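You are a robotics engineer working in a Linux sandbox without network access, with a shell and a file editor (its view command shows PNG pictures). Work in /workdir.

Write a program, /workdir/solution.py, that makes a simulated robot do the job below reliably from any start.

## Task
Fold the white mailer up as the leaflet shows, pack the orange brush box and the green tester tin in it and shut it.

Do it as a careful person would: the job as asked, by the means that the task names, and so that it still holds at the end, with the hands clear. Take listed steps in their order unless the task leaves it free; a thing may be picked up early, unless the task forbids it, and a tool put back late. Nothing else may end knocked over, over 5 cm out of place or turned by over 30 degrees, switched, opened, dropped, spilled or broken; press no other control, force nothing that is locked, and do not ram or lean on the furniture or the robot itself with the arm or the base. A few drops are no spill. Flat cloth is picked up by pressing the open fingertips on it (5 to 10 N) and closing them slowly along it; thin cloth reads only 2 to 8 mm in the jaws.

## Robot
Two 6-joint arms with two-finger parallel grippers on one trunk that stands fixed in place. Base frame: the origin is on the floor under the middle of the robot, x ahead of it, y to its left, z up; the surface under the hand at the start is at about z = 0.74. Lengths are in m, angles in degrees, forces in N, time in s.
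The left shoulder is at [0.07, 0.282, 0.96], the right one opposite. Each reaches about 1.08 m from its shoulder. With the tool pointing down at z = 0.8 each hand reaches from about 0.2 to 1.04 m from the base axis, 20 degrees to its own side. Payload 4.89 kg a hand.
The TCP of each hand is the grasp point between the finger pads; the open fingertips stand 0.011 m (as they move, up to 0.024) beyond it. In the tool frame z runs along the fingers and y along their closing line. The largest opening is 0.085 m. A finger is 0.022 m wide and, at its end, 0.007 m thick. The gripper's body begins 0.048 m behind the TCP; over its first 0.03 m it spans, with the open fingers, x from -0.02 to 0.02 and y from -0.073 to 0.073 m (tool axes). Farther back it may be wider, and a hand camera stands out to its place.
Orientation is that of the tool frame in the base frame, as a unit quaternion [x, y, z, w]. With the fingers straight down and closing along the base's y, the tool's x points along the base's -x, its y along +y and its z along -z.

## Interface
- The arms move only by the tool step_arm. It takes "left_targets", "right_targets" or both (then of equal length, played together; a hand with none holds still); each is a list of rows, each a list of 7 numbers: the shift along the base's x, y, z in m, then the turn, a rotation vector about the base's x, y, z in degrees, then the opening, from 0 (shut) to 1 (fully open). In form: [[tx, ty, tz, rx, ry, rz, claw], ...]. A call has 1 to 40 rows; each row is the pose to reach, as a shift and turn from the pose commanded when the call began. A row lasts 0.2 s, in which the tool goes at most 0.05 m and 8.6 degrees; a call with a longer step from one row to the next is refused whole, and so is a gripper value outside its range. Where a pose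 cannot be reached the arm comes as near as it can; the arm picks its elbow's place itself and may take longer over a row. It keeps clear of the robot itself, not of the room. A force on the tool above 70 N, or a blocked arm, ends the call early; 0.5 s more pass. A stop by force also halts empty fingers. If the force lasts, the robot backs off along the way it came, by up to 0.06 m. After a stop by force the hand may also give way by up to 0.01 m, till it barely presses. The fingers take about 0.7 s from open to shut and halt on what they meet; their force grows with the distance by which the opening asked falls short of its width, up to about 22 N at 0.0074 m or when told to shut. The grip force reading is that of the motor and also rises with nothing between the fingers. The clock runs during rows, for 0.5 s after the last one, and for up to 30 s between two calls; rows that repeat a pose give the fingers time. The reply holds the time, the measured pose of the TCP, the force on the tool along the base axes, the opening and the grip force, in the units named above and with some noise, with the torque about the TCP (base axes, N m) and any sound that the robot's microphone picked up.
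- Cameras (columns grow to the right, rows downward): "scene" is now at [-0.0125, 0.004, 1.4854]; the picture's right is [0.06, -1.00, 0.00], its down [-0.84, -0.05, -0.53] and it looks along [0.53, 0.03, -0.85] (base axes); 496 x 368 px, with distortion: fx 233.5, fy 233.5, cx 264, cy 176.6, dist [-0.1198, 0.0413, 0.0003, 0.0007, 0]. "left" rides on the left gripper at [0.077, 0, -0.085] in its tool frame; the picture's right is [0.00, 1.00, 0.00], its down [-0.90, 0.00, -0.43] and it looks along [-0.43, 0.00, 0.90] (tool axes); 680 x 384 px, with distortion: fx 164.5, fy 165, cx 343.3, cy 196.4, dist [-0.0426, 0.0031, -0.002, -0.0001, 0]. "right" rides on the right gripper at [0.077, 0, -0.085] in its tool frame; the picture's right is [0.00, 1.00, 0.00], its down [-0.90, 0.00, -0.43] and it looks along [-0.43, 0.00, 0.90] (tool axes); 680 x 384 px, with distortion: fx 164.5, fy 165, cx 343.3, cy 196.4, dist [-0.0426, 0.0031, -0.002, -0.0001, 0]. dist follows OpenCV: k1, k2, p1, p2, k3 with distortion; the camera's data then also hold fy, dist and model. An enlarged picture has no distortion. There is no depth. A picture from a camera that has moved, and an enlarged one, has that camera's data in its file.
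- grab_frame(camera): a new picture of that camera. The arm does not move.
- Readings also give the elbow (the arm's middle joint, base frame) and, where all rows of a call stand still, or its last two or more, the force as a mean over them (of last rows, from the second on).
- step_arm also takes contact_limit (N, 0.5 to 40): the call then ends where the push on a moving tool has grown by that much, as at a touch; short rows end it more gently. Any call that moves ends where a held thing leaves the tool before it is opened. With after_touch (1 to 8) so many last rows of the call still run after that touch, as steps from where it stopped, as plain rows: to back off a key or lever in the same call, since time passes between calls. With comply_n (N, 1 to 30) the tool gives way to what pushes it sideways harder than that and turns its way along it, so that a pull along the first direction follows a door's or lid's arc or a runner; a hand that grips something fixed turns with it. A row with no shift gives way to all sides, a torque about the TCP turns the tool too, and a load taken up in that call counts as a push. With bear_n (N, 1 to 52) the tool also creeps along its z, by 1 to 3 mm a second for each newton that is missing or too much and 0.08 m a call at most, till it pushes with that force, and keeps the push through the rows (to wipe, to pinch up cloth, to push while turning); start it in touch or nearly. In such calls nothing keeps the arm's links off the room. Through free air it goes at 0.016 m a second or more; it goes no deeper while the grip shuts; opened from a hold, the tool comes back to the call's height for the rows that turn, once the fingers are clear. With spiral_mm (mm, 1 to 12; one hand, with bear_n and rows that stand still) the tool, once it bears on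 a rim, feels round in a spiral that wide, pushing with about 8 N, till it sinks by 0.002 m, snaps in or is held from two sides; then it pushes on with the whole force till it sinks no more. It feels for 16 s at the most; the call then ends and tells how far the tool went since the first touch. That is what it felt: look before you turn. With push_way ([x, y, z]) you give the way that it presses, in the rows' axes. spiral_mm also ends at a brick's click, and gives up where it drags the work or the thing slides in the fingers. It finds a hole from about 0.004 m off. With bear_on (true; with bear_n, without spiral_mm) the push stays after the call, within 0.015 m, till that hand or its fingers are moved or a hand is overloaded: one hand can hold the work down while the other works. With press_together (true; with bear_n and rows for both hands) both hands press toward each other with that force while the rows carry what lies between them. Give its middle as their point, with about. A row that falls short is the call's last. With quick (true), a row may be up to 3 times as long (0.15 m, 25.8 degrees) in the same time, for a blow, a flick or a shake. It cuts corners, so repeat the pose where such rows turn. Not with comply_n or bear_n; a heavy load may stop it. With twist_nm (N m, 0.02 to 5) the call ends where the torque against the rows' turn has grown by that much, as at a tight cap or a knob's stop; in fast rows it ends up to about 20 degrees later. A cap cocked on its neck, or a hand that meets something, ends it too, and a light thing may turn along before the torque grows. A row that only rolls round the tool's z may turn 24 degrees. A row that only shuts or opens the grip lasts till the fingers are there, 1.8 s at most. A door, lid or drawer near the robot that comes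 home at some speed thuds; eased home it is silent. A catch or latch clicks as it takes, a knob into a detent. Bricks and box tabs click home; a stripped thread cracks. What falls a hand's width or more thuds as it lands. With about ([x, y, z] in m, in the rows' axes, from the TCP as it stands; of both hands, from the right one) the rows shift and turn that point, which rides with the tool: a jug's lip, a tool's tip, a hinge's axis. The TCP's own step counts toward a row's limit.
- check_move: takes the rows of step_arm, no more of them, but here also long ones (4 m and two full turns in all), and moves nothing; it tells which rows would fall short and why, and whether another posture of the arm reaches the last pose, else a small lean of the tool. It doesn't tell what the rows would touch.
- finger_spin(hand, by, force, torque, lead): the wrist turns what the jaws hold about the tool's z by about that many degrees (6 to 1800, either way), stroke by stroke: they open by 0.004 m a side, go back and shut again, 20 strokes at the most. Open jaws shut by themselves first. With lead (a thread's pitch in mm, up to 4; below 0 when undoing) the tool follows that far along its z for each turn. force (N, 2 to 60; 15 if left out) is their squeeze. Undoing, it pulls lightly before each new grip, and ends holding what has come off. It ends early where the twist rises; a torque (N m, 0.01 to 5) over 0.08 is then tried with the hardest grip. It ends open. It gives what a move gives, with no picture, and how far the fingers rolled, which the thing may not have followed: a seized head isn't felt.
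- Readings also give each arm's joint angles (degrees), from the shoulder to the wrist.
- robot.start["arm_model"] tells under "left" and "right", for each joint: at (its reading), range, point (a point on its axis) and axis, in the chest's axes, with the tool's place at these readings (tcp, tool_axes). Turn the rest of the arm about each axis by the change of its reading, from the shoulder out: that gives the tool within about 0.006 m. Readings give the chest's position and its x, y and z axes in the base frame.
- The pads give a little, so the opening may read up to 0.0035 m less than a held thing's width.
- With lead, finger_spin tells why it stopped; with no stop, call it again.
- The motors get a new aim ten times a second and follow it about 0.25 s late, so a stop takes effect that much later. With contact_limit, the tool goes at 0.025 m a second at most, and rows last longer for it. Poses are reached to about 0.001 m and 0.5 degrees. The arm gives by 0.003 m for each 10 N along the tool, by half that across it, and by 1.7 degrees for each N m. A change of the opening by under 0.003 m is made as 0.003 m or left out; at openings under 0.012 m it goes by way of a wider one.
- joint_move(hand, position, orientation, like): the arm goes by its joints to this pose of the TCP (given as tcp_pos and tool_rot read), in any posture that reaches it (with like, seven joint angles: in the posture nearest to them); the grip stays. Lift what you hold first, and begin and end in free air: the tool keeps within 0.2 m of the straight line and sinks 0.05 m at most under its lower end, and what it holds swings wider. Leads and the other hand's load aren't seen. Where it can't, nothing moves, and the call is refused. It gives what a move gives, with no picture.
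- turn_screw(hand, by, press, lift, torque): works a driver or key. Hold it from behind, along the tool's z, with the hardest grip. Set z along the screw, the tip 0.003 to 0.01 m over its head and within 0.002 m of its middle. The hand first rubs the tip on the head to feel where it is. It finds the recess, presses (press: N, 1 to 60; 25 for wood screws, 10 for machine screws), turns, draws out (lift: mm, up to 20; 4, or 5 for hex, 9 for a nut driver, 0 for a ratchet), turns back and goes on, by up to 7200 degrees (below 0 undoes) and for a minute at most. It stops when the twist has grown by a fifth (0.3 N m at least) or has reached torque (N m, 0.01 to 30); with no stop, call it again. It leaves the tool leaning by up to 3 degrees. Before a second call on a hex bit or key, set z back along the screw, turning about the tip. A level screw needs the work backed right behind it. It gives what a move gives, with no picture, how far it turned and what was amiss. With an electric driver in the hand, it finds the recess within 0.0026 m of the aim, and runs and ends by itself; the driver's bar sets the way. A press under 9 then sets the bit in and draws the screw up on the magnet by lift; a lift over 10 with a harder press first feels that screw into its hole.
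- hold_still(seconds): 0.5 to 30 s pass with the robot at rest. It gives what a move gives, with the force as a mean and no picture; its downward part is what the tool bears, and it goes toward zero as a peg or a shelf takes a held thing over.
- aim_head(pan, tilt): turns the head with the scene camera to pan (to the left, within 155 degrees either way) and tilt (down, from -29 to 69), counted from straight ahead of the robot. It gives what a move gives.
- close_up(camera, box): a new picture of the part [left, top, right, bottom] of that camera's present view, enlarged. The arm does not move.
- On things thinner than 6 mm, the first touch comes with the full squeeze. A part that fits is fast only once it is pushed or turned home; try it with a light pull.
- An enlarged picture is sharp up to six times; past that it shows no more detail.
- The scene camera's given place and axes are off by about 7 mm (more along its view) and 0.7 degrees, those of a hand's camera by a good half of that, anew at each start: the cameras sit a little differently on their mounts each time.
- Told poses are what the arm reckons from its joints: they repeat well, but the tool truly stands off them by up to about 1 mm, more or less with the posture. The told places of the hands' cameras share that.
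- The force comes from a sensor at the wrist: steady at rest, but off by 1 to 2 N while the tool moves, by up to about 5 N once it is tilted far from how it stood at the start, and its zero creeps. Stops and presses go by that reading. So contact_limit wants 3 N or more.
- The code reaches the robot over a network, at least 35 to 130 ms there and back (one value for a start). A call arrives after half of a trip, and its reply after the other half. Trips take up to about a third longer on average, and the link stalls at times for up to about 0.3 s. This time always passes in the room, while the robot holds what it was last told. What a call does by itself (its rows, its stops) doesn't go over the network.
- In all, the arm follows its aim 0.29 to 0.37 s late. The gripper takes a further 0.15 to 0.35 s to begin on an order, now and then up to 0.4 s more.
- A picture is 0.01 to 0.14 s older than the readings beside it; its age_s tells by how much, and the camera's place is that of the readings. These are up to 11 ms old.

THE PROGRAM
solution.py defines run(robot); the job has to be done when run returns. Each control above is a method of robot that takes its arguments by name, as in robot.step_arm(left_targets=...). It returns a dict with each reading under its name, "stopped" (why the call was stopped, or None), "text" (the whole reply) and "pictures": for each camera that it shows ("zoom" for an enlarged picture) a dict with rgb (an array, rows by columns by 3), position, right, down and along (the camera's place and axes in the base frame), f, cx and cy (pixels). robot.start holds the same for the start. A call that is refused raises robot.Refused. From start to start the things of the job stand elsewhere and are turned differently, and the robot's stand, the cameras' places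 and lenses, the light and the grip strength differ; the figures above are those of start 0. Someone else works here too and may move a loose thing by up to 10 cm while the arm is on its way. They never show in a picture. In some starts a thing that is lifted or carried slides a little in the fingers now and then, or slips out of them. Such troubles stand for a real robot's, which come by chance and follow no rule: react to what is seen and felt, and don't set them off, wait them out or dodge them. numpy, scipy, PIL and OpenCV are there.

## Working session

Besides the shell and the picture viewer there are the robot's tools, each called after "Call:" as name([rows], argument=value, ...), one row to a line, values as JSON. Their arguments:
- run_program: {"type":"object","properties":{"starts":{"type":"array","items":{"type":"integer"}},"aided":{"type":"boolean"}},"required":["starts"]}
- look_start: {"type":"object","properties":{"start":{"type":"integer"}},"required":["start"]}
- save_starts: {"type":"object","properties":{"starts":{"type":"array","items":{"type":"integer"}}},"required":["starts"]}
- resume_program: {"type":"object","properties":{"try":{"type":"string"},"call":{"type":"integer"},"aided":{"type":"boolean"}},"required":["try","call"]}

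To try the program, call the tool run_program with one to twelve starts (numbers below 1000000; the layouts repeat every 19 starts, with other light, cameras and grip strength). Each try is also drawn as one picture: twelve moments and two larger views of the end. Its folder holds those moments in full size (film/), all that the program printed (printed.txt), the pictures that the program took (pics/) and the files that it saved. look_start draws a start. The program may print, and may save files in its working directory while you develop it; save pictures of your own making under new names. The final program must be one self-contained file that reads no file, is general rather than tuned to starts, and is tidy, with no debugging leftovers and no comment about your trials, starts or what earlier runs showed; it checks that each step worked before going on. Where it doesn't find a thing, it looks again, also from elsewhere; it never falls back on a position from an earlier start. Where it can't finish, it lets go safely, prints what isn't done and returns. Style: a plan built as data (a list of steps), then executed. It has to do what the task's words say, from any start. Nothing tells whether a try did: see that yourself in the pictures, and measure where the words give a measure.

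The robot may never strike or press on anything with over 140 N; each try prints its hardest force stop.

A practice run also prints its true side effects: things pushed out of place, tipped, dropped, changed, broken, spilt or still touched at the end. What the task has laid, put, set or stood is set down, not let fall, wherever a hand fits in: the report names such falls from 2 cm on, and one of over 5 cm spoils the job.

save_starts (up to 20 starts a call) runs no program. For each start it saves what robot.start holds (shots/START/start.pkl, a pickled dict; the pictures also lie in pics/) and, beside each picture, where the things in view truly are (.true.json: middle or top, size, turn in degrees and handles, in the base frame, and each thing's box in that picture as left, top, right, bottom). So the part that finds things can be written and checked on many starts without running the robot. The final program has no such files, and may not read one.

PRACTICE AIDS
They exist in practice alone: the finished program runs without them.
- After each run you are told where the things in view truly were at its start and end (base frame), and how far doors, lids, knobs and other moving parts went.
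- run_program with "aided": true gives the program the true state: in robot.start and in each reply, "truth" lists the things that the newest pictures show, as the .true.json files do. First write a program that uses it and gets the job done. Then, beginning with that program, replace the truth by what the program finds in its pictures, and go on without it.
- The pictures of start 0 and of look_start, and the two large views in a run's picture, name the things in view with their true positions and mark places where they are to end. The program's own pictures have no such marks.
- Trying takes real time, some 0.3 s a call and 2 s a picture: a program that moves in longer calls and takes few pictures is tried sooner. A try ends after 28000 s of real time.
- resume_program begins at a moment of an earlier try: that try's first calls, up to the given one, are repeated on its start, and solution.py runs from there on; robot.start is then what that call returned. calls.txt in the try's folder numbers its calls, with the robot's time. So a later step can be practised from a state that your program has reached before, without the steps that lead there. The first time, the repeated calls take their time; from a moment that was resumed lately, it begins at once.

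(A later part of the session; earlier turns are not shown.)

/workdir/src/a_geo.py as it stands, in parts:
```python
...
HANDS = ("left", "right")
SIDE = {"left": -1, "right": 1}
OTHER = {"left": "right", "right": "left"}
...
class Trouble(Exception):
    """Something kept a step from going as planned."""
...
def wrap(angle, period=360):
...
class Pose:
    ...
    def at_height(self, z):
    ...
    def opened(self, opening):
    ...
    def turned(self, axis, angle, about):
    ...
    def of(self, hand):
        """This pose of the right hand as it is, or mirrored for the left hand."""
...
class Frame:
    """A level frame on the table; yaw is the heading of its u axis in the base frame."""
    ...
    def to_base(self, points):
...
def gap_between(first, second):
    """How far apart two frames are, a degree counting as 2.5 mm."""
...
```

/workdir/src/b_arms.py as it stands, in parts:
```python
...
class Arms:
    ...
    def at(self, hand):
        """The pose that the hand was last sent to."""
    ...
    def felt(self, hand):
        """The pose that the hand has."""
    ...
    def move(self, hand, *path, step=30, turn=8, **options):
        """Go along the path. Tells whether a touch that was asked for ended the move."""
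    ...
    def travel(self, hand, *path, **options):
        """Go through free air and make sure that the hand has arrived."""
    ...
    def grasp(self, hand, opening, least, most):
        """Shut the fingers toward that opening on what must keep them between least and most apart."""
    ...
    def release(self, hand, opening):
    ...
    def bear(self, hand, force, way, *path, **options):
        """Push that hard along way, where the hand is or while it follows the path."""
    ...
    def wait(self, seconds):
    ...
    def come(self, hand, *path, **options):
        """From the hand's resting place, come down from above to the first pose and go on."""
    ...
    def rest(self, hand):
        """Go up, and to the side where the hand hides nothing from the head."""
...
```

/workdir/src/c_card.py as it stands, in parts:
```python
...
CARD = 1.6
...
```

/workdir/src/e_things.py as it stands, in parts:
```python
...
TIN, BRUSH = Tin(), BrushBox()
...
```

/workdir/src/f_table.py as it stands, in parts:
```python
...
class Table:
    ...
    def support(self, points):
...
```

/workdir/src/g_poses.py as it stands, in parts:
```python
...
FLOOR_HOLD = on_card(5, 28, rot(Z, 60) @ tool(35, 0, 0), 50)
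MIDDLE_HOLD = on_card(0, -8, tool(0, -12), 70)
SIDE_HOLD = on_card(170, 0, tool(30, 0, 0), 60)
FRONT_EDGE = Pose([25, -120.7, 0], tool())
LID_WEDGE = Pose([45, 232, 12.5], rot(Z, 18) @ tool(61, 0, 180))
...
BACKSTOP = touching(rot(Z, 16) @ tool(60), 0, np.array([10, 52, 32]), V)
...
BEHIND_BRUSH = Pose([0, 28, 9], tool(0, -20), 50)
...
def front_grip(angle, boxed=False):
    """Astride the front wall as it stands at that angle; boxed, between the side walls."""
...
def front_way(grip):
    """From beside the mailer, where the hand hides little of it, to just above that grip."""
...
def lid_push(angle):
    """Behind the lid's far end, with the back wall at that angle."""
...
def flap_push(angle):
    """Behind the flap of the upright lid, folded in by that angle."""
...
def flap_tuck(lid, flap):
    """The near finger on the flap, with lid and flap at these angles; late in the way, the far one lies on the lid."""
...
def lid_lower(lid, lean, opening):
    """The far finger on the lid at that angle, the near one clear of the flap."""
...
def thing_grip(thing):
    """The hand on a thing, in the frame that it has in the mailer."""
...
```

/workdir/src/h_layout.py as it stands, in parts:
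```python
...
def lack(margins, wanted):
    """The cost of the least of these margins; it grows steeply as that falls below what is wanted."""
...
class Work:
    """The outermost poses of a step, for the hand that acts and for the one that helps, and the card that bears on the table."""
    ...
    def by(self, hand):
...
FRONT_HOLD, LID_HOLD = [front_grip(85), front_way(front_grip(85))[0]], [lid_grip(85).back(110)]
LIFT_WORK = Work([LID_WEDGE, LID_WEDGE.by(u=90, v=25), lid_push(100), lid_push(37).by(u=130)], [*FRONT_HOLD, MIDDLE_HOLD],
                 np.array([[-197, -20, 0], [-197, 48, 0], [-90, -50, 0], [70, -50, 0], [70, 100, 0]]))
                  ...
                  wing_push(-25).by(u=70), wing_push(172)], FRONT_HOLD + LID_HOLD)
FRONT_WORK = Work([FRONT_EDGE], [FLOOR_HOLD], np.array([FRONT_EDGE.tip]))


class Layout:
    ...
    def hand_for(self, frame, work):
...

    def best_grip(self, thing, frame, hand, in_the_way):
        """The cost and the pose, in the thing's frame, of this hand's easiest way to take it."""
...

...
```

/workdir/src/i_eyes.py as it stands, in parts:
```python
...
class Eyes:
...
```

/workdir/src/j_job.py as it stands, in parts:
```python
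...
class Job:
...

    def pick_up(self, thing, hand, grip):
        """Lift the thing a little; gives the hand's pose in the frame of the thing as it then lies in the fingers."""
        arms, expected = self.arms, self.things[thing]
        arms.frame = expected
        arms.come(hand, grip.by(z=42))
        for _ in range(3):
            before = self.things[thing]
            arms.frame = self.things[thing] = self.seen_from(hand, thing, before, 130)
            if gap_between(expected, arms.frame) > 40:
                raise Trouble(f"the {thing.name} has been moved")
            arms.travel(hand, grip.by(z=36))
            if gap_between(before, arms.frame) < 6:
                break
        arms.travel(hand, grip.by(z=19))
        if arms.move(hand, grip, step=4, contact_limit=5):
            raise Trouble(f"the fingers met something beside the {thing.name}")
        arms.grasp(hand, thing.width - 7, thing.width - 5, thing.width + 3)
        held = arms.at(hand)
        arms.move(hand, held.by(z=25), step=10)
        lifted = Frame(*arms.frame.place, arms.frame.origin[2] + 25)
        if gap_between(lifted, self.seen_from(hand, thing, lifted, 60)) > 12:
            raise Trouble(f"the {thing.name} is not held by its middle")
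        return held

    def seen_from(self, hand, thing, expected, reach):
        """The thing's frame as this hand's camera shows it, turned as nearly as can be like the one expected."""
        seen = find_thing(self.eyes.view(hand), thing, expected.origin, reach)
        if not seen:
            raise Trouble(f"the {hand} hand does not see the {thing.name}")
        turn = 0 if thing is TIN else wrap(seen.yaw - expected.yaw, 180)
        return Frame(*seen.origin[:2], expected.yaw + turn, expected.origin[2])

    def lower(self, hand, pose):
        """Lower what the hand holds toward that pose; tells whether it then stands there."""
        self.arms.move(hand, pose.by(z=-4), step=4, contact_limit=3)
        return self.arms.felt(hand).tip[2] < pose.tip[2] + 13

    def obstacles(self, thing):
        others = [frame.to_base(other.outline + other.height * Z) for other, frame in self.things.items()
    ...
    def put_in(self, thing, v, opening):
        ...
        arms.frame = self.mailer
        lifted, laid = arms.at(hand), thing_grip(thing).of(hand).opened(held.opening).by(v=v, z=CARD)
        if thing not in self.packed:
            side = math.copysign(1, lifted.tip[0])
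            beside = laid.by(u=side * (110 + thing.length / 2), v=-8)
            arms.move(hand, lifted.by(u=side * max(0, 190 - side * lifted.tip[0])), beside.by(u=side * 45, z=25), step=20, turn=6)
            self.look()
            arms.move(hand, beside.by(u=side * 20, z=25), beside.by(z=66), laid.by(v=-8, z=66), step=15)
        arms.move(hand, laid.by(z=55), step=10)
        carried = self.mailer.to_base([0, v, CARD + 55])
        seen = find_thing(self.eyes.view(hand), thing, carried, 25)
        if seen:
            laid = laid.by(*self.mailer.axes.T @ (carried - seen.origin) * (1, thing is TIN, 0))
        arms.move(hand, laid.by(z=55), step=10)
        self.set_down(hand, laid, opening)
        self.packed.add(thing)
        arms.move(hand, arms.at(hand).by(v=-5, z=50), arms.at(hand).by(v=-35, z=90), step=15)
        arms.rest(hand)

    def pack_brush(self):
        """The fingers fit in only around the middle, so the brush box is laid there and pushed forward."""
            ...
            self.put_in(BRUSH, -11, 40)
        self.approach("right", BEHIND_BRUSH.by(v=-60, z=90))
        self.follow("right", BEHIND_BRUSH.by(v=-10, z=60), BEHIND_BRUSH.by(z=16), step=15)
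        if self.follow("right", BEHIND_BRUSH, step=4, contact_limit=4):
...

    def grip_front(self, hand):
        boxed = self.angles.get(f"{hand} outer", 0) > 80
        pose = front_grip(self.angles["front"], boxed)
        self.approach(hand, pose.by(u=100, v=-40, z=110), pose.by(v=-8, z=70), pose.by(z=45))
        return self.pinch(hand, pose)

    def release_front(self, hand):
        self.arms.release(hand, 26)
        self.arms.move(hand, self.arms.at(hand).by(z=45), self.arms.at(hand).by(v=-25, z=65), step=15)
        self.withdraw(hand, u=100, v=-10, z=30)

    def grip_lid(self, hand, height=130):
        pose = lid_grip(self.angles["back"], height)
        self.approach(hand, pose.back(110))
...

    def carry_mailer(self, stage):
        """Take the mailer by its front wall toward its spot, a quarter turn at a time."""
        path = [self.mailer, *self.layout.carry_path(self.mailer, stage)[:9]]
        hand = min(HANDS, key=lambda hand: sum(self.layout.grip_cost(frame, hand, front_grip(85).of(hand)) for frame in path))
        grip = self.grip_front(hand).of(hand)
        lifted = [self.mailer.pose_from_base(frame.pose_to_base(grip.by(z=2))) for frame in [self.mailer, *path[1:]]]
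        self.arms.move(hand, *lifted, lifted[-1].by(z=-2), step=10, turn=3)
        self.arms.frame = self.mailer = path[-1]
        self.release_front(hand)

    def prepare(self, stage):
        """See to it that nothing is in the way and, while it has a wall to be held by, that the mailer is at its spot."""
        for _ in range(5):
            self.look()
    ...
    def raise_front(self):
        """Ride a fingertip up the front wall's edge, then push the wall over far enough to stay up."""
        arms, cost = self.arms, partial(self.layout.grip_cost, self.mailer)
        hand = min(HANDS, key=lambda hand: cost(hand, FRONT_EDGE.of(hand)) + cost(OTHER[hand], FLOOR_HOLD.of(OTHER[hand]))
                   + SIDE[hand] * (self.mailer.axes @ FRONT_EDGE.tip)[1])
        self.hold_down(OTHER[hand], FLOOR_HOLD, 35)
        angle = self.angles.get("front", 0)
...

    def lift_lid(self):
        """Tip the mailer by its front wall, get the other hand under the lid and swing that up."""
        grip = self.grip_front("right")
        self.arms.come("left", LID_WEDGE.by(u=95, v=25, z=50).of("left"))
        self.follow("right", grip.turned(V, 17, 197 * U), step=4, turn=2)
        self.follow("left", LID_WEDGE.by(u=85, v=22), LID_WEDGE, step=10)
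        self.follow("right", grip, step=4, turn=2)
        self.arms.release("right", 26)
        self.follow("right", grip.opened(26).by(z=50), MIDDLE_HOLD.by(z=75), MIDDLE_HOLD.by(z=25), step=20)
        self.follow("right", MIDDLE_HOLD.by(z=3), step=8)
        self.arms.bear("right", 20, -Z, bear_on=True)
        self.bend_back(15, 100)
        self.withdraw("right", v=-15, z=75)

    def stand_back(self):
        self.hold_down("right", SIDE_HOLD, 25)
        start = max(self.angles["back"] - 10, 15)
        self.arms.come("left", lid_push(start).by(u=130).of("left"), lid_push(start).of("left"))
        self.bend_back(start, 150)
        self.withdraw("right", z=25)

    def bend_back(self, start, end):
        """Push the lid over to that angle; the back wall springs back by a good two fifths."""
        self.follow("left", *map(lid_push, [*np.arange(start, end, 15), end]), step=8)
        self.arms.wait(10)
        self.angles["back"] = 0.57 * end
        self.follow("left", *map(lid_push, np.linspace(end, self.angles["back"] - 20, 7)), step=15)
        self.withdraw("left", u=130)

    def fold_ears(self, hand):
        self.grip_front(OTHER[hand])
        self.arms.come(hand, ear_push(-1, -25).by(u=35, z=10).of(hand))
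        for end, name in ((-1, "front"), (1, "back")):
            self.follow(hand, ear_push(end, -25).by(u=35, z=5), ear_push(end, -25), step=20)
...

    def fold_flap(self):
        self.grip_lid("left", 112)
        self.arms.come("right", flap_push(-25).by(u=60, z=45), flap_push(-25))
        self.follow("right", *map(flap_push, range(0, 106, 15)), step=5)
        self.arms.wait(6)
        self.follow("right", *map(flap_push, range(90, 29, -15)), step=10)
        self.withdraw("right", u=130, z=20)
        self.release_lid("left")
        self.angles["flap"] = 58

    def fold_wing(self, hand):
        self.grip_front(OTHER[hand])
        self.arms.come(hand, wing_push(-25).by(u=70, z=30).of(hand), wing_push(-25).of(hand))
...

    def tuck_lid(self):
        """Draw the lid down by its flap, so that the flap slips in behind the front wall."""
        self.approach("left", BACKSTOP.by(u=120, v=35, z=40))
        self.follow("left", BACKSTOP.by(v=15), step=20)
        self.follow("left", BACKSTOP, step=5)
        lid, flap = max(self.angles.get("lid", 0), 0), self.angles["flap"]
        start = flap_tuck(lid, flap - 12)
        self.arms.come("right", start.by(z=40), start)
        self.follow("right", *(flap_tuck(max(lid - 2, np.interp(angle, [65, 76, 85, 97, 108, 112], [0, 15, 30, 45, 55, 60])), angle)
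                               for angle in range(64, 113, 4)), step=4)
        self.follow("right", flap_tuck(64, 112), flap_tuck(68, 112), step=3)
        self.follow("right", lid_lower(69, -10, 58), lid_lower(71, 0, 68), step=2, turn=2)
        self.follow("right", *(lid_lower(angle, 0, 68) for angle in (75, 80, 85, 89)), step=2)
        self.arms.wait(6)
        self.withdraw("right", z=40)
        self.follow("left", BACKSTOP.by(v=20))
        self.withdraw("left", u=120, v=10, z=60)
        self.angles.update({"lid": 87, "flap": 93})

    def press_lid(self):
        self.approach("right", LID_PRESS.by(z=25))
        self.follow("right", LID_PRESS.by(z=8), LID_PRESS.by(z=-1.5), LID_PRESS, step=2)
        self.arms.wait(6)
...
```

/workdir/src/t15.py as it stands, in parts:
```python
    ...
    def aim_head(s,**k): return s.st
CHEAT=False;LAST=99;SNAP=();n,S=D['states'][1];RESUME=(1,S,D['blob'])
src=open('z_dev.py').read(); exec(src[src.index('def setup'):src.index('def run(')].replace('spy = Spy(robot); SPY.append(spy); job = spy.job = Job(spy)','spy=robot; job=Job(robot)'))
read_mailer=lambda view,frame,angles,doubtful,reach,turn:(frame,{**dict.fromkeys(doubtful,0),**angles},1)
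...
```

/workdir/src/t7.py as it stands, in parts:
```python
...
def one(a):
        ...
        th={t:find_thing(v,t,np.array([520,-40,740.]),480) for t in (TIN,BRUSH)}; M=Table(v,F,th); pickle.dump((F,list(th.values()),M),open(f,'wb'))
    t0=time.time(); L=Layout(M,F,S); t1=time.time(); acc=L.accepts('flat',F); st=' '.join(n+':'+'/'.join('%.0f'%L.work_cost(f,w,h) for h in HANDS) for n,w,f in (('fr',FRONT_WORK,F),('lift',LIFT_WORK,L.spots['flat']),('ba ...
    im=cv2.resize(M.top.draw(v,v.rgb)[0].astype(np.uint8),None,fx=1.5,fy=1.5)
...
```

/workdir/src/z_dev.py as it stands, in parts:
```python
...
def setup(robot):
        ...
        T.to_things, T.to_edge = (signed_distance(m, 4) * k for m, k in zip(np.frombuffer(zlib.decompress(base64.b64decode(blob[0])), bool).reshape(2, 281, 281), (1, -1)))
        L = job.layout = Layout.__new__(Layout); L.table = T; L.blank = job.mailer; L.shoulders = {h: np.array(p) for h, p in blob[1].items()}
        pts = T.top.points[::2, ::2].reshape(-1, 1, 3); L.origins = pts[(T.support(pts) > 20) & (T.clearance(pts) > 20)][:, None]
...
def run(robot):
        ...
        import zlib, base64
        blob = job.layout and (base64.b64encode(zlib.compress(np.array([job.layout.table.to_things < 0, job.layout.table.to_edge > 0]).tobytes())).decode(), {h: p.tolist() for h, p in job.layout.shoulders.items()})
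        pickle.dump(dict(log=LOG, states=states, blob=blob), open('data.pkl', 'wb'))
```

```bash
cd /workdir/src; cat > /tmp/ed1.py <<'EOF'
import re
s=open('j_job.py').read()
def rep(a,b,cnt=1):
    global s
    assert s.count(a)>=1,(a,)
    assert cnt is None or s.count(a)==cnt,(a,s.count(a))
    s=s.replace(a,b)
def between(a,b,new):
    global s
    i=s.index(a); j=s.index(b,i); s=s[:i]+new+s[j:]
between('    def pick_up(','    def obstacles(','''    def pick_up(self, thing, hand, grip):
        """Look at the thing from close by, take it and lift it a little; gives the pose in which it was taken."""
        arms, expected = self.arms, self.things[thing]
        arms.frame = expected
        arms.come(hand, grip.by(z=42))
        for _ in range(3):
            before, seen = self.things[thing], self.seen_from(hand, thing, self.things[thing], 130)
            if not seen:
                raise Trouble(f"the {hand} hand does not see the {thing.name}")
            arms.frame = self.things[thing] = seen
            if gap_between(expected, seen) > 40:
                raise Trouble(f"the {thing.name} has been moved")
            arms.travel(hand, grip.by(z=36))
            if gap_between(before, seen) < 6:
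                break
        arms.travel(hand, grip.by(z=19))
        if arms.move(hand, grip, step=4, contact_limit=5):
            raise Trouble(f"the fingers met something beside the {thing.name}")
        arms.grasp(hand, thing.width - 7, thing.width - 5, thing.width + 3)
        held = arms.at(hand)
        arms.move(hand, held.by(z=25), step=10)
        lifted = Frame(*arms.frame.place, arms.frame.origin[2] + 25)
        if gap_between(lifted, self.seen_from(hand, thing, lifted, 60) or lifted) > 12:
            raise Trouble(f"the {thing.name} is not held by its middle")
        return held

    def seen_from(self, hand, thing, expected, reach):
        """The thing's frame if this hand's camera shows it, turned as nearly as can be like the one expected."""
        seen = find_thing(self.eyes.view(hand), thing, expected.origin, reach)
        return seen and Frame(*seen.origin[:2], expected.yaw + (thing is BRUSH) * wrap(seen.yaw - expected.yaw, 180),
                              expected.origin[2])

    def lower(self, hand, pose):
        """Lower what the hand holds toward that pose; tells whether it then stands there."""
        self.arms.move(hand, pose.by(z=-4), step=4, contact_limit=3.5)
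        return self.arms.felt(hand).tip[2] < pose.tip[2] + 13

''')
between('        lifted, laid = arms.at(hand), thing_grip','    def pack_brush(','''        lifted, laid = arms.at(hand), thing_grip(thing).of(hand).opened(held.opening).by(v=v, z=CARD)
        way = [lifted, lifted.at_height(laid.tip[2] + 66), laid.by(z=66)]
        if thing not in self.packed:
            side = math.copysign(1, lifted.tip[0])
            beside = laid.by(u=side * (110 + thing.length / 2), v=-8)
            way = [lifted, lifted.by(u=side * max(0, 190 - side * lifted.tip[0])), beside.by(u=side * 45, z=25),
                   beside.by(u=side * 20, z=25), beside.by(z=66), laid.by(v=-8, z=66), laid.by(z=66)]
            arms.move(hand, *way[:3], step=20, turn=6)
            self.look()
        arms.move(hand, *way[-4:], step=15)
        if not self.lower(hand, laid):
            arms.move(hand, *reversed(way), step=15)
            raise Trouble(f"the {thing.name} does not go in")
        arms.release(hand, opening)
        self.packed.add(thing)
        arms.move(hand, arms.at(hand).by(v=-5, z=50), arms.at(hand).by(v=-35, z=90), step=15)
        arms.rest(hand)

''')
rep('''        self.approach("right", BEHIND_BRUSH.by(v=-60, z=90))
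        self.follow("right", BEHIND_BRUSH.by(v=-10, z=60), BEHIND_BRUSH.by(z=16), step=15)''',
'''        self.approach("right", BEHIND_BRUSH.by(u=170, v=-60, z=90))
        self.follow("right", BEHIND_BRUSH.by(v=-60, z=90), BEHIND_BRUSH.by(v=-10, z=60), BEHIND_BRUSH.by(z=16), step=15)''')
between('    def grip_front(','    def grip_lid(','''    def grip_front(self, hand):
        pose = front_grip(self.angles["front"], boxed=self.angles.get(f"{hand} outer", 0) > 80)
        beside, *way = front_way(pose)
        self.approach(hand, beside)
        self.follow(hand, *way, step=20)
        return self.pinch(hand, pose)

    def release_front(self, hand):
        self.arms.release(hand, 26)
        self.follow(hand, *reversed(front_way(self.arms.at(hand).of(hand))), step=15)
        self.arms.rest(hand)

''')
between('    def carry_mailer(','    def prepare(','''    def carry_mailer(self, stage):
        """Take the mailer by its front wall toward its spot, a quarter turn at a time."""
        path = [self.mailer, *self.layout.carry_path(self.mailer, stage)[:9]]
        hand = min(HANDS, key=lambda hand: sum(self.layout.grip_cost(frame, hand, pose.of(hand))
                                               for frame in path for pose in FRONT_HOLD))
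        grip = self.grip_front(hand)
        for frame in path:
            self.arms.frame = self.mailer = frame
            self.follow(hand, grip.by(z=2), step=10, turn=3)
        self.follow(hand, grip)
        self.release_front(hand)

''')
rep('''        arms, cost = self.arms, partial(self.layout.grip_cost, self.mailer)
        hand = min(HANDS, key=lambda hand: cost(hand, FRONT_EDGE.of(hand)) + cost(OTHER[hand], FLOOR_HOLD.of(OTHER[hand]))
                   + SIDE[hand] * (self.mailer.axes @ FRONT_EDGE.tip)[1])
''','''        arms, hand = self.arms, self.layout.hand_at_front(self.mailer)
''')
between('    def lift_lid(','    def fold_ears(','''    def lift_lid(self):
        """Tip the mailer by its front wall, get the other hand under the lid and swing that up."""
        hand = self.layout.hand_for(self.mailer, LIFT_WORK)
        other = OTHER[hand]
        grip = self.grip_front(other)
        self.arms.come(hand, LID_WEDGE.by(u=95, v=25, z=50).of(hand))
        self.follow(other, grip.turned(V, 17, 197 * U), step=4, turn=2)
        self.follow(hand, LID_WEDGE.by(u=85, v=22), LID_WEDGE, step=10)
        self.follow(other, grip, step=4, turn=2)
        self.arms.release(other, 26)
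        self.follow(other, grip.opened(26).by(z=50), MIDDLE_HOLD.by(z=75), MIDDLE_HOLD.by(z=25), step=20)
        self.follow(other, MIDDLE_HOLD.by(z=3), step=8)
        self.arms.bear(other, 20, -Z, bear_on=True)
        self.bend_back(hand, 15, 100)
        self.withdraw(other, v=-15, z=75)

    def stand_back(self):
        hand = self.layout.hand_for(self.mailer, BACK_WORK)
        self.hold_down(OTHER[hand], SIDE_HOLD, 25)
        start = max(self.angles["back"] - 10, 15)
        self.arms.come(hand, lid_push(start).by(u=130).of(hand), lid_push(start).of(hand))
        self.bend_back(hand, start, 150)
        self.withdraw(OTHER[hand], z=25)

    def bend_back(self, hand, start, end):
        """Push the lid over to that angle; the back wall springs back by a good two fifths."""
        self.follow(hand, *map(lid_push, [*np.arange(start, end, 15), end]), step=8)
        self.arms.wait(10)
        self.angles["back"] = 0.57 * end
        self.follow(hand, *map(lid_push, np.linspace(end, self.angles["back"] - 20, 7)), step=15)
        self.withdraw(hand, u=130)

''')
between('    def fold_flap(','    def fold_wing(','''    def fold_flap(self):
        hand = self.layout.hand_for(self.mailer, FLAP_WORK)
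        self.grip_lid(OTHER[hand], 112)
        self.arms.come(hand, flap_push(-25).by(u=60, z=45).of(hand), flap_push(-25).of(hand))
        self.follow(hand, *map(flap_push, range(0, 106, 15)), step=5)
        self.arms.wait(6)
        self.follow(hand, *map(flap_push, range(90, 29, -15)), step=10)
        self.withdraw(hand, u=130, z=20)
        self.release_lid(OTHER[hand])
        self.angles["flap"] = 58

''')
between('    def tuck_lid(','    def press_lid(','''    def tuck_lid(self):
        """Draw the lid down by its flap, so that the flap slips in behind the front wall."""
        hand = self.layout.hand_for(self.mailer, TUCK_WORK)
        other = OTHER[hand]
        self.approach(other, BACKSTOP.by(u=120, v=35, z=40))
        self.follow(other, BACKSTOP.by(v=15), step=20)
        self.follow(other, BACKSTOP, step=5)
        lid, flap = max(self.angles.get("lid", 0), 0), self.angles["flap"]
        start = flap_tuck(lid, flap - 12).of(hand)
        self.arms.come(hand, start.by(z=40), start)
        self.follow(hand, *(flap_tuck(max(lid - 2, np.interp(angle, [65, 76, 85, 97, 108, 112], [0, 15, 30, 45, 55, 60])), angle)
                            for angle in range(64, 113, 4)), step=4)
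        self.follow(hand, flap_tuck(64, 112), flap_tuck(68, 112), step=3)
        self.follow(hand, lid_lower(69, -10, 58), lid_lower(71, 0, 68), step=2, turn=2)
        self.follow(hand, *(lid_lower(angle, 0, 68) for angle in (75, 80, 85, 89)), step=2)
        self.arms.wait(6)
        self.withdraw(hand, z=40)
        self.follow(other, BACKSTOP.by(v=20))
        self.withdraw(other, u=120, v=10, z=60)
        self.angles.update({"lid": 87, "flap": 93})

''')
open('j_job.py','w').write(s)

s=open('h_layout.py').read()
rep('FRONT_WORK = Work([FRONT_EDGE], [FLOOR_HOLD], np.array([FRONT_EDGE.tip]))\n','')
rep('''    def best_grip(''','''    def hand_at_front(self, frame):
        """The hand to raise the front wall: where nothing else counts, the one toward which that wall points."""
        def cost(hand):
            edge = FRONT_EDGE.of(hand)
            return (self.grip_cost(frame, hand, edge) + self.grip_cost(frame, OTHER[hand], FLOOR_HOLD.of(OTHER[hand]))
                    + lack(self.table.support(frame.to_base([edge.tip])), 15) + SIDE[hand] * (frame.axes @ FRONT_EDGE.tip)[1])

        return min(HANDS, key=cost)

    def best_grip(''')
open('h_layout.py','w').write(s)

s=open('z_dev.py').read()
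rep("L.shoulders = {h: np.array(p) for h, p in blob[1].items()}","L.shoulders = {h: np.array(p) for h, p in blob[1].items()}; T.walls = [(np.array(n), d) for n, d in blob[2]]")
rep("{h: p.tolist() for h, p in job.layout.shoulders.items()})","{h: p.tolist() for h, p in job.layout.shoulders.items()}, [(n.tolist(), float(d)) for n, d in job.layout.table.walls])")
open('z_dev.py','w').write(s)
s=open('t7.py').read()
rep("('fr',FRONT_WORK,F),","")
rep("+' %.0fs'%(t1-t0)","+' %.0fs '%(t1-t0)+L.hand_at_front(F)[0]")
open('t7.py','w').write(s)
s=open('t15.py').read()
rep("RESUME=(1,S,D['blob'])","RESUME=(1,S,(D['blob'][0],{h:1000*np.add(start['chest position'],start['arm_model'][h]['point'][0]) for h in HANDS},[]))")
open('t15.py','w').write(s)
EOF
python3 /tmp/ed1.py && python3 t15.py && timeout 550 python3 t7.py 'range(19)'
```

```text
raise the front wall True 44 96
lift the lid True 63 162
stand the back wall up True 85 230
fold in the left ears True 101 286
fold in the right ears True 117 342
fold the left side wall over the ears True 142 400
fold the right side wall over the ears True 167 458
pack the brush box False 187 510
pack the tester tin True 201 545
fold the flap True 213 581
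fold in the left wing True 225 620
fold in the right wing True 237 661
tuck the lid in True 253 710
press the lid shut True 259 735
 0 A [440.   0. -80.] 5 C [472.   0. -85.] 8 n2 (-5) gre:l 18 (118) ora:r 119 lift:0/7682 back:0/52 flap:0/0 tuck:16/0 side:0/0 4s l
 1 A [423.63  30.8  -86.22] 3 C [480.   0. -95.] 5 n1 (15) gre:l 43 (37) ora:r 20 lift:0/5725 back:0/231 flap:0/0 tuck:452/0 side:0/0 3s r
 2 A [400.  64. -90.] 7 C [472.  48. -85.] 24 n2 (72) ora:r 84 lift:0/10390 back:0/5612 flap:0/0 tuck:475/0 side:0/0 3s l
 3 A [376.  40. -80.] 8 C [432.  40. -95.] 40 n2 (379) gre:l 379 (104) ora:r 96 lift:0/9799 back:368/10 flap:0/0 tuck:0/0 side:0/0 3s r
 4 A [472.   8. -85.] 2 C [480.   0. -90.] 2 n2 (4) gre:l 30 (43) ora:r 63 lift:0/333 back:0/3707 flap:0/0 tuck:245/0 side:0/2 3s l
 5 A [416.  32. -95.] 6 C [464.  16. -95.] 16 n3 (3) gre:l 30 (14) ora:r 35 lift:5723/0 back:1018/0 flap:0/0 tuck:1034/0 side:0/2 3s l
 6 A [392.  40. -90.] 9 C [472.   8. -85.] 10 n1 (7) gre:l 31 (77) ora:r 92 lift:0/12718 back:0/8498 flap:0/0 tuck:2247/0 side:0/0 3s r
 7 A [352. 168. -85.] 10 C [ 424.  112. -100.] 72 n3 (299) gre:l 301 lift:0/30189 back:3517/0 flap:0/0 tuck:0/0 side:0/1 3s r
 8 A [480.   0. -90.] 0 C [480.   0. -90.] 0 n3 (96) gre:l 104 lift:0/2785 back:0/733 flap:0/0 tuck:1/0 side:0/0 3s r
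 9 A [464.   0. -80.] 4 C [480.   0. -90.] 0 n8 (168) gre:l 119 lift:0/5512 back:0/0 flap:0/0 tuck:0/0 side:0/0 3s r
10 A [440.   0. -85.] 4 C [480.   0. -90.] 0 n3 (15) gre:l 34 (116) ora:r 94 lift:0/2396 back:0/111 flap:0/0 tuck:346/0 side:0/0 3s r
11 A [469.06  59.63 -64.47] 4 C [480.   0. -90.] 0 n1 (203) gre:l 213 (-11) ora:r 9 lift:0/9414 back:0/4429 flap:0/0 tuck:239/0 side:0/0 3s r
12 A [432.   0. -85.] 4 C [464.   0. -90.] 8 n3 (118) gre:l 145 (19) ora:r 39 lift:0/7770 back:0/52 flap:0/0 tuck:914/0 side:0/2 3s r
13 A [432.   8. -85.] 5 C [480.   0. -95.] 5 n3 (145) gre:l 171 lift:0/4576 back:0/749 flap:0/0 tuck:170/0 side:0/0 3s r
14 A [560.  24. -95.] 2 C [568.  32. -90.] 38 n5 (104) gre:l 120 (67) ora:r 92 lift:16119/0 back:2941/0 flap:0/0 tuck:0/0 side:0/0 3s r
15 A [344. 176. -85.] 13 C [464. 168. -90.] 73 n3 (569) gre:l 398 (33) ora:r 33 lift:0/38788 back:0/12731 flap:0/0 tuck:1271/0 side:0/5 3s r
16 A [384.  56. -90.] 10 C [480.  56. -85.] 27 n4 (438) gre:r 453 lift:0/10269 back:0/9148 flap:0/0 tuck:7/0 side:0/0 3s l
17 A [480.   0. -90.] 0 C [480.   0. -90.] 0 n4 (112) gre:l 125 (7) ora:r 32 lift:0/1831 back:0/0 flap:0/0 tuck:0/0 side:0/0 3s l
18 A [352.   0. -75.] 23 C [480. 128. -85.] 56 n4 (524) gre:r 531 lift:0/12614 back:0/18217 flap:0/0 tuck:765/0 side:0/0 3s l
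```

```bash
cd /workdir/src; ./build.py
```

```text
1892 lines
```

Call:
run_program(starts=[0,5,3], aided=true)

```text
start 0: the program ran to its end; ended at 1058 s after 422 calls; force stops 0; side effects: none; picture: runs/060_start0/film.png
truly, at the start (base frame, m): white mailer middle [0.388, 0.047, 0.741], turned -97.0 degrees; orange brush box middle [0.485, -0.24, 0.748], turned -40.0 degrees; white mailer inside top [0.392, 0.047, 0.742], turned -97.0 degrees; green tester tin middle [0.537, 0.221, 0.748], turned 90.0 degrees; white mailer right lid wing middle [0.536, -0.07, 0.741], turned to 0.0 degrees (shut 90.0, open 0.0); white mailer right back ear middle [0.453, -0.069, 0.741], turned to 0.0 degrees (shut 90.0, open 0.0); white mailer left lid wing middle [0.561, 0.123, 0.741], turned to 0.0 degrees (shut 90.0, open 0.0); white mailer tuck flap middle [0.622, 0.017, 0.741], turned to -0.0 degrees (shut 90.0, open 0.0); white mailer lid middle [0.547, 0.027, 0.741], turned to -0.0 degrees (shut 90.0, open 0.0); white mailer right inner wall middle [0.366, -0.122, 0.741], turned to 0.0 degrees (shut 90.0, open 0.0); white mailer right wall top middle [0.37, -0.094, 0.741], turned to 0.0 degrees (shut 90.0, open 0.0); white mailer left back ear middle [0.48, 0.143, 0.741], turned to 0.0 degrees (shut 90.0, open 0.0); white mailer right outer wall middle [0.374, -0.065, 0.741], turned to -0.0 degrees (shut 90.0, open 0.0); grey outer cup middle [0.525, -0.435, 0.772], turned -90.0 degrees; mailer leaflet middle [0.818, 0.009, 0.873], turned -91.0 degrees; white mailer left inner wall middle [0.41, 0.217, 0.741], turned to 0.0 degrees (shut 90.0, open 0.0)
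truly, at the end (base frame, m): white mailer middle [0.46, 0.001, 0.741], turned -89.0 degrees; green tester tin middle [0.48, 0.001, 0.75], turned 120.0 degrees; white cup liner middle [0.435, -0.43, 0.769], turned -90.0 degrees; grey outer cup middle [0.525, -0.435, 0.772], turned -90.0 degrees; green strainer middle [0.345, -0.435, 0.751], turned -90.0 degrees; yellow cup lid middle [0.355, -0.51, 0.758], turned -90.0 degrees; needle spring middle [0.35, -0.585, 0.758], turned -90.0 degrees; black cup collar middle [0.575, -0.53, 0.748], turned 90.0 degrees; paint needle middle [0.35, -0.635, 0.775], turned -90.0 degrees; parts block middle [0.35, -0.64, 0.748], turned -90.0 degrees; white mailer left wall top middle [0.459, 0.085, 0.795], turned to 88.3 degrees (shut 90.0, open 0.0); white mailer right wall top middle [0.461, -0.083, 0.795], turned to 89.0 degrees (shut 90.0, open 0.0); white mailer left outer wall middle [0.459, 0.087, 0.768], turned to 89.5 degrees (shut 90.0, open 0.0); white mailer right outer wall middle [0.461, -0.085, 0.768], turned to 89.5 degrees (shut 90.0, open 0.0); white mailer right front ear middle [0.431, -0.083, 0.767], turned to 89.5 degrees (shut 90.0, open 0.0); white mailer left front ear middle [0.428, 0.084, 0.767], turned to 89.5 degrees (shut 90.0, open 0.0)
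truly, parts that move: white mailer right lid wing turns from 90 (shut) to 0 (open) degrees: 0 at the start, 0 to 154 on the way, 91 at the end; white mailer right back ear turns from 90 (shut) to 0 (open) degrees: 0 at the start, -4.4 to 144.3 on the way, 89.5 at the end; white mailer left lid wing turns from 90 (shut) to 0 (open) degrees: 0 at the start, -0.1 to 152.7 on the way, 90 at the end; white mailer tuck flap turns from 90 (shut) to 0 (open) degrees: -0 at the start, -0 to 109.1 on the way, 88.4 at the end; white mailer lid turns from 90 (shut) to 0 (open) degrees: -0 at the start, -5.2 to 91.2 on the way, 91.2 at the end; white mailer right inner wall turns from 90 (shut) to 0 (open) degrees: 0 at the start, 0 to 93.9 on the way, 90.2 at the end; white mailer right wall top turns from 90 (shut) to 0 (open) degrees: 0 at the start, -0.5 to 103 on the way, 89 at the end; white mailer left back ear turns from 90 (shut) to 0 (open) degrees: 0 at the start, -1.3 to 142.5 on the way, 89.5 at the end
last step 14 True

start 5: the program ran to its end; ended at 76 s after 64 calls; force stops 0; side effects: none; picture: runs/060_start5/film.png
truly, at the start (base frame, m): white mailer middle [0.412, 0.083, 0.741], turned -127.0 degrees; orange brush box middle [0.573, -0.201, 0.748], turned -8.0 degrees; white mailer inside top [0.415, 0.081, 0.742], turned -127.0 degrees; green tester tin middle [0.535, 0.271, 0.75], turned 158.0 degrees; white mailer right lid wing middle [0.482, -0.092, 0.741], turned to 0.0 degrees (shut 90.0, open 0.0); white mailer tuck flap middle [0.6, -0.06, 0.741], turned to -0.0 degrees (shut 90.0, open 0.0); white mailer left inner wall middle [0.516, 0.219, 0.741], turned to -0.0 degrees (shut 90.0, open 0.0); white mailer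 lid middle [0.54, -0.014, 0.741], turned to -0.0 degrees (shut 90.0, open 0.0); white mailer left wall top middle [0.498, 0.196, 0.741], turned to -0.0 degrees (shut 90.0, open 0.0); white mailer right back ear middle [0.411, -0.05, 0.741], turned to 0.0 degrees (shut 90.0, open 0.0); white mailer left front ear middle [0.414, 0.216, 0.741], turned to -0.0 degrees (shut 90.0, open 0.0); grey outer cup middle [0.525, -0.385, 0.772], turned -90.0 degrees; white mailer left outer wall middle [0.48, 0.173, 0.741], turned to -0.0 degrees (shut 90.0, open 0.0); white cup liner middle [0.435, -0.38, 0.769], turned -90.0 degrees; white mailer back wall middle [0.476, 0.034, 0.741], turned to -0.0 degrees (shut 90.0, open 0.0); white mailer left lid wing middle [0.6, 0.063, 0.741], turned to 0.0 degrees (shut 90.0, open 0.0)
truly, at the end (base frame, m): white mailer middle [0.412, 0.083, 0.741], turned -127.0 degrees; orange brush box middle [0.573, -0.201, 0.748], turned -8.0 degrees; white mailer inside top [0.415, 0.081, 0.742], turned -127.0 degrees; green tester tin middle [0.535, 0.271, 0.75], turned 158.0 degrees; white cup liner middle [0.435, -0.38, 0.769], turned -90.0 degrees; yellow cup lid middle [0.355, -0.46, 0.758], turned -90.0 degrees; grey outer cup middle [0.525, -0.385, 0.772], turned -90.0 degrees; green strainer middle [0.345, -0.385, 0.751], turned -90.0 degrees; needle spring middle [0.35, -0.535, 0.758], turned -90.0 degrees; paint needle middle [0.35, -0.585, 0.775], turned -90.0 degrees; black cup collar middle [0.575, -0.48, 0.748], turned 90.0 degrees; parts block middle [0.35, -0.59, 0.748], turned -90.0 degrees; white mailer left front ear middle [0.414, 0.216, 0.741], turned to -0.0 degrees (shut 90.0, open 0.0); white mailer left inner wall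 middle [0.516, 0.219, 0.741], turned to -0.0 degrees (shut 90.0, open 0.0); white mailer left wall top middle [0.498, 0.196, 0.741], turned to -0.0 degrees (shut 90.0, open 0.0); white mailer left outer wall middle [0.48, 0.173, 0.741], turned to -0.0 degrees (shut 90.0, open 0.0)
truly, parts that move: white mailer right lid wing turns from 90 (shut) to 0 (open) degrees: 0 at the start, 0 to 0 on the way, 0 at the end; white mailer tuck flap turns from 90 (shut) to 0 (open) degrees: -0 at the start, -0 to -0 on the way, -0 at the end; white mailer left inner wall turns from 90 (shut) to 0 (open) degrees: -0 at the start, -0 to -0 on the way, -0 at the end; white mailer lid turns from 90 (shut) to 0 (open) degrees: -0 at the start, -0 to -0 on the way, -0 at the end; white mailer left wall top turns from 90 (shut) to 0 (open) degrees: -0 at the start, -0 to -0 on the way, -0 at the end; white mailer right back ear turns from 90 (shut) to 0 (open) degrees: 0 at the start, 0 to 0 on the way, 0 at the end; white mailer left front ear turns from 90 (shut) to 0 (open) degrees: -0 at the start, -0 to -0 on the way, -0 at the end; white mailer left outer wall turns from 90 (shut) to 0 (open) degrees: -0 at the start, -0 to -0 on the way, -0 at the end
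last step 0 False

start 3: the program ran to its end; ended at 1146 s after 465 calls; force stops 0; side effects: none; picture: runs/060_start3/film.png
truly, at the start (base frame, m): white mailer middle [0.35, 0.046, 0.741], turned -64.0 degrees; orange brush box middle [0.407, -0.245, 0.748], turned -48.0 degrees; white mailer inside top [0.354, 0.048, 0.742], turned -64.0 degrees; green tester tin middle [0.557, 0.202, 0.75], turned 153.0 degrees; white mailer left lid wing middle [0.453, 0.204, 0.741], turned to 0.0 degrees (shut 90.0, open 0.0); white mailer tuck flap middle [0.563, 0.149, 0.741], turned to -0.0 degrees (shut 90.0, open 0.0); white mailer lid middle [0.494, 0.116, 0.741], turned to -0.0 degrees (shut 90.0, open 0.0); white mailer left back ear middle [0.375, 0.176, 0.741], turned to 0.0 degrees (shut 90.0, open 0.0); white mailer back wall middle [0.423, 0.081, 0.741], turned to -0.0 degrees (shut 90.0, open 0.0); grey outer cup middle [0.525, -0.435, 0.772], turned -90.0 degrees; white mailer right lid wing middle [0.538, 0.029, 0.741], turned to 0.0 degrees (shut 90.0, open 0.0); white mailer right inner wall middle [0.425, -0.108, 0.741], turned to -0.0 degrees (shut 90.0, open 0.0); mailer leaflet middle [0.766, 0.043, 0.873], turned -90.0 degrees; white cup liner middle [0.435, -0.43, 0.769], turned -90.0 degrees; white mailer left outer wall middle [0.301, 0.148, 0.741], turned to 0.0 degrees (shut 90.0, open 0.0); white mailer left wall top middle [0.288, 0.174, 0.741], turned to -0.0 degrees (shut 90.0, open 0.0)
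truly, at the end (base frame, m): white mailer middle [0.432, -0.042, 0.741], turned -92.0 degrees; orange brush box middle [0.399, -0.04, 0.75], turned 87.0 degrees; white mailer inside top [0.436, -0.042, 0.742], turned -92.0 degrees; green tester tin middle [0.454, -0.041, 0.75], turned -148.0 degrees; white cup liner middle [0.435, -0.43, 0.769], turned -90.0 degrees; grey outer cup middle [0.525, -0.435, 0.772], turned -90.0 degrees; green strainer middle [0.345, -0.435, 0.751], turned -90.0 degrees; yellow cup lid middle [0.355, -0.51, 0.758], turned -90.0 degrees; needle spring middle [0.35, -0.585, 0.758], turned -90.0 degrees; black cup collar middle [0.575, -0.53, 0.748], turned 90.0 degrees; paint needle middle [0.35, -0.635, 0.775], turned -90.0 degrees; white mailer right lid wing middle [0.483, -0.142, 0.849], turned to -0.0 degrees (shut 90.0, open 0.0); parts block middle [0.35, -0.64, 0.748], turned -90.0 degrees; white mailer right wall top middle [0.429, -0.126, 0.795], turned to 88.3 degrees (shut 90.0, open 0.0); white mailer right outer wall middle [0.429, -0.128, 0.768], turned to 89.5 degrees (shut 90.0, open 0.0); white mailer right inner wall middle [0.429, -0.123, 0.769], turned to 90.9 degrees (shut 90.0, open 0.0)
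truly, parts that move: white mailer left lid wing turns from 90 (shut) to 0 (open) degrees: 0 at the start, 0 to 144.4 on the way, 86.2 at the end; white mailer tuck flap turns from 90 (shut) to 0 (open) degrees: -0 at the start, -0 to 102.5 on the way, 58.5 at the end; white mailer lid turns from 90 (shut) to 0 (open) degrees: -0 at the start, -3.8 to 12.7 on the way, -0.4 at the end; white mailer left back ear turns from 90 (shut) to 0 (open) degrees: 0 at the start, -4.1 to 142.6 on the way, 89.5 at the end; white mailer back wall turns from 90 (shut) to 0 (open) degrees: -0 at the start, -0.1 to 96.1 on the way, 89.4 at the end; white mailer right lid wing turns from 90 (shut) to 0 (open) degrees: 0 at the start, -0.1 to 2.8 on the way, -0 at the end; white mailer right inner wall turns from 90 (shut) to 0 (open) degrees: -0 at the start, -0 to 105.4 on the way, 90.9 at the end; white mailer left outer wall turns from 90 (shut) to 0 (open) degrees: 0 at the start, -0.1 to 90.4 on the way, 89.5 at the end
last step 11 False
```

```bash
cd /workdir/runs; for s in 0 5 3; do echo == $s; cut -c1-170 060_start$s/log.txt; done
```

```text
== 0
  find6 orang find [ 4.5  2.8  0.  -0.5]
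  find7 green find [1.7 7.8 0.5 0. ]
  blank [388.9  47.  -97.4] z 739.8 A [408.   8. -85.] C [464.   0. -90.]
0 #34 54s find the mailer and the  ok F1@22 
  set down [ 0.1 -0.2  3.4] [-0.2  0.2  0.8]
  set down [-0.1 -0.   6.9] [ 1.5 -1.3  1.1]
  !86 STOP stopped in row 2 (right hand): the held thing left the tool; the comma ['act', 'raise_front', 'withdraw', 'move']
  look89 [ 0.7 -0.5  0. ] moved 2  | front 3/None
  !113 STOP stopped in row 2 (right hand): the held thing left the tool; the comma ['act', 'raise_front', 'withdraw', 'move']
  look116 [ 0.8 -0.2  0.2] moved 2  | front 89/None
1 #116 245s raise the front wall ok F8@108 Lfe -8 front 3
  !154 STOP stopped in row 4 (right hand): the held thing left the tool; the comma ['act', 'lift_lid', 'withdraw', 'move']
  look157 [ 0.4 -0.4 -0.4] moved 2  | back 52/None
2 #157 350s lift the lid ok F4@149 front 87 Rfe -8
  !187 STOP stopped in row 2 (right hand): the held thing left the tool; the comma ['act', 'stand_back', 'withdraw', 'move']
  look190 [ 0.  -0.1  0. ] moved 0  | back 84/None
3 #190 434s stand the back wall up ok F3@185 back 48
  look213 [-0.1 -0.1  0.2] moved 1  | Lfe 88/None Lbe 85/None
4 #213 501s fold in the left ears ok F3@208 back 82
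  look236 [-0.   0.5 -0.2] moved 1  | Rfe 86/None Rbe 83/None
5 #236 570s fold in the right ears ok F3@227 Lfe 87 Lbe 84 back 75
  !257 heard: click, click
  look264 [-0.2  0.3 -0.1] moved 1  | Louter 89/None
6 #264 641s fold the left side wall  ok F8@254 Rbe 85 Rfe 88
  !285 heard: click, click
  look292 [-0.3  0.3 -0.1] moved 0 Rtop 75/89 | Router 89/None
7 #292 710s fold the right side wall ok F4@282 Linner 91 Ltop 88 Louter 90 Lbe 90 back 89 Rtop 89
  set down [  0.2 -10.8  10.3] [0.2 0.5 1.2]
  packed True [  0.6 -27.7   1.6] yaw 0
8 #320 779s pack the brush box ok F1@318 lid -1 Rbe 90 Router 90 Rinner 90
  look332 [0.1 0.4 0.1] moved 0 Lfe 98/90 | 
  set down [ 0.6 19.4  8.3] [ 1.4 -0.5  1.2]
  packed True [ 1.  20.5  1.6] yaw -0
9 #341 820s pack the tester tin ok F2@335 
  look344 [0.3 0.  0.1] moved 0 Rfe 97/90 | 
  look357 [0.4 0.2 0.1] moved 1  | flap 61/None
10 #357 862s fold the flap ok F6@349 
  look373 [0.  0.3 0.2] moved 1  | Lwing 90/90.0
11 #373 910s fold in the left wing ok F3@368 Lwing 90 flap 59
  look389 [0.  0.1 0.3] moved 1  | Rwing 90/91.0
12 #389 962s fold in the right wing ok F2@387 Rwing 91
  look407 [0.1 2.  0.1] moved 3 Lfe 105/90 | lid 90/None
  shut 90 90.0 / 88.2 91.3
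13 #410 1025s tuck the lid in ok F4@399 lid 88 flap 91
  look411 [0.2 1.6 0.1] moved 0 Lfe 111/90 | 
  look413 [ 0.1  2.2 -0. ] moved 1 lid 80/88 Lfe 109/90 | 
  look418 [0.1 1.9 0.1] moved 0 Lfe 118/90 | lid 91/None
  shut 90 90.0 / 91.2 88.4
14 #421 1058s press the lid shut ok F1@414 lid 91 flap 88
END Linner 91 Ltop 88 Louter 90 Lfe 90 Lbe 90 Lwing 90 back 91 lid 91 front 89 Rbe 90 Router 90 Rwing 91 Rtop 89 Rinner 90 Rfe 90 flap 88 real 2172
== 5
find the mailer and the things: the white mailer is nowhere to be seen
find the mailer and the things: the white mailer is nowhere to be seen
find the mailer and the things: the white mailer is nowhere to be seen
find the mailer and the things: the white mailer is nowhere to be seen
0 #64 76s find the mailer and the  FAILED F1@64 
== 3
  find6 orang find [-6.5 -2.6  0.  -0.8]
  blank [351.7  45.8 -64.2] z 740.4 A [368.   0. -80.] C [440. -40. -90.]
0 #34 52s find the mailer and the  ok F1@30 
  set down [0.2 0.  3.2] [1.  0.  0.8]
  find59 green seen_from [ 5.7 -0.2 -3.5  0. ]
  set down [ 0.5 -0.4  3.2] [ 0.2 -0.1  1.1]
  !86 STOP stopped in row 2 (left hand): the held thing left the tool; the comman ['act', 'raise_front', 'withdraw', 'move']
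  look89 [ 1.3 -0.1 -0.1] moved 1  | front 89/None
1 #89 168s raise the front wall ok F7@81 
  find100 green seen_from ('NONE', [0.533, 0.255, 0.774])
  set down [0.7 0.2 6.9] [-0.6  0.6  1.5]
  !141 STOP stopped in row 4 (right hand): the held thing left the tool; the comma ['act', 'lift_lid', 'withdraw', 'move']
  look144 [1.2 0.  0.3] moved 2  | back 52/None
2 #144 304s lift the lid ok F4@129 Lfe -7 front 87 Rfe -7
  !174 STOP stopped in row 2 (left hand): the held thing left the tool; the comman ['act', 'stand_back', 'withdraw', 'move']
  look177 [ 1.   0.4 -0. ] moved 0  | back 83/None
3 #177 386s stand the back wall up ok F4@169 back 48
  look200 [-0.1  0.2 -0.1] moved 0  | Lfe 91/None Lbe 84/None
4 #200 452s fold in the left ears ok F4@191 back 82
  find202 green find [-0.2  3.5  0.9  0. ]
  look223 [ 0.8  0.7 -0.2] moved 1  | Rfe 86/87.8 Rbe 84/None
5 #223 520s fold in the right ears ok F4@214 Lbe 84 back 75 Lfe 89 Rfe 88
  find225 green find [-0.2  3.5  0.9  0. ]
  !244 heard: click, click
  look251 [ 0.6  0.2 -0.2] moved 2  | Louter 89/None
6 #251 588s fold the left side wall  ok F11@241 Rbe 85
  !272 heard: click, click
  look279 [-5.   0.5 -0.1] moved 6  | Router 90/89.5
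7 #279 658s fold the right side wall ok F12@269 Lbe 90 Linner 91 Ltop 88 Louter 90 back 88 Router 90 Rtop 88 Rinner 91
  look280 [-4.6  0.6 -0.2] moved 0  | 
  look291 [-4.5  0.7 -0.3] moved 0 front 97/89 | 
  set down [ -0.4 -11.2   8.4] [ 0.9 -0.5 -0.1]
  look298 [-3.8  0.6 -0.5] moved 1 front 97/90 | 
  look304 [-4.2  0.3 -0.4] moved 5  | 
  packed False [  0.  -24.2   1.6] yaw -1
  look308 [-4.1  0.6 -0.4] moved 0  | 
  look310 [-4.   0.5 -0.5] moved 0 Rbe 98/90 front 98/90 | 
  look316 [-4.   0.3 -0.4] moved 0  | 
  packed True [ -0.5 -27.4   1.6] yaw -1
8 #319 749s pack the brush box ok F2@319 Rbe 90 front 90
  look320 [-4.2  0.6 -0.4] moved 0  | 
  find321 green find [-0.2  3.5  0.9  0. ]
  look331 [ 1.  -0.1 -0.5] moved 5 Rbe 99/90 | 
  set down [-0.4 19.5  8.5] [-0.4 -0.3  1.3]
  look337 [-4.1  0.7 -0.5] moved 5  | 
  packed True [ 0.6 24.6  1.6] yaw -1
9 #340 793s pack the tester tin ok F2@340 
  look341 [-4.3  0.5 -0.4] moved 0  | 
  look343 [-4.2  0.6 -0.3] moved 0 Rbe 98/90 front 98/90 | 
  look353 [-2.6  0.4 -0.3] moved 0  | 
  look355 [-3.3  0.7 -0.1] moved 0 Rbe 97/90 | 
  look368 [-4.2  0.7  0. ] moved 4  | flap 42/None
  look369 [-4.1  0.6  0. ] moved 0  | 
  look371 [-3.6  0.6 -0.2] moved 0 flap 42/58 front 98/91 | 
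  look384 [-3.4  0.9 -0.8] moved 4  | flap 42/None
  look385 [-3.4  0.8 -0.7] moved 0  | 
  look387 [-3.8  0.8 -0.2] moved 0 flap 42/59 front 98/90 | 
  look400 [-3.6  0.8 -0.4] moved 3  | flap 64/None
10 #400 944s fold the flap ok F8@349 flap 59
  look401 [-3.8  0.8 -0.4] moved 0  | 
  look403 [-3.9  0.7 -0.3] moved 0 front 98/90 | 
  look416 [-3.3  0.8 -0.2] moved 2  | Lwing 80/None
  look417 [-3.4  0.8 -0.2] moved 0 Rbe 97/90 | 
  look419 [-3.3  1.1 -0.3] moved 0  | 
  look432 [-2.8  0.7 -0.7] moved 2  | Lwing 83/None
  look433 [-2.8  0.9 -0.7] moved 0  | 
  look435 [-3.1  1.1 -0.4] moved 0  | 
  look448 [-2.8  0.7 -0.5] moved 1  | Lwing 85/None
  look449 [-2.7  0.7 -0.5] moved 0  | 
  look451 [-2.9  1.1 -0.3] moved 0  | 
  look464 [-3.3  0.7 -0.2] moved 1  | Lwing 85/None
11 #464 1142s fold in the left wing FAILED F7@422 Lwing 86
END Lwing 86 Lbe 90 Linner 91 Ltop 88 Louter 90 back 89 lid -0 flap 58 Lfe 90 Rbe 90 Router 90 front 91 Rtop 88 Rwing -0 Rfe 90 Rinner 91 real 2448
```

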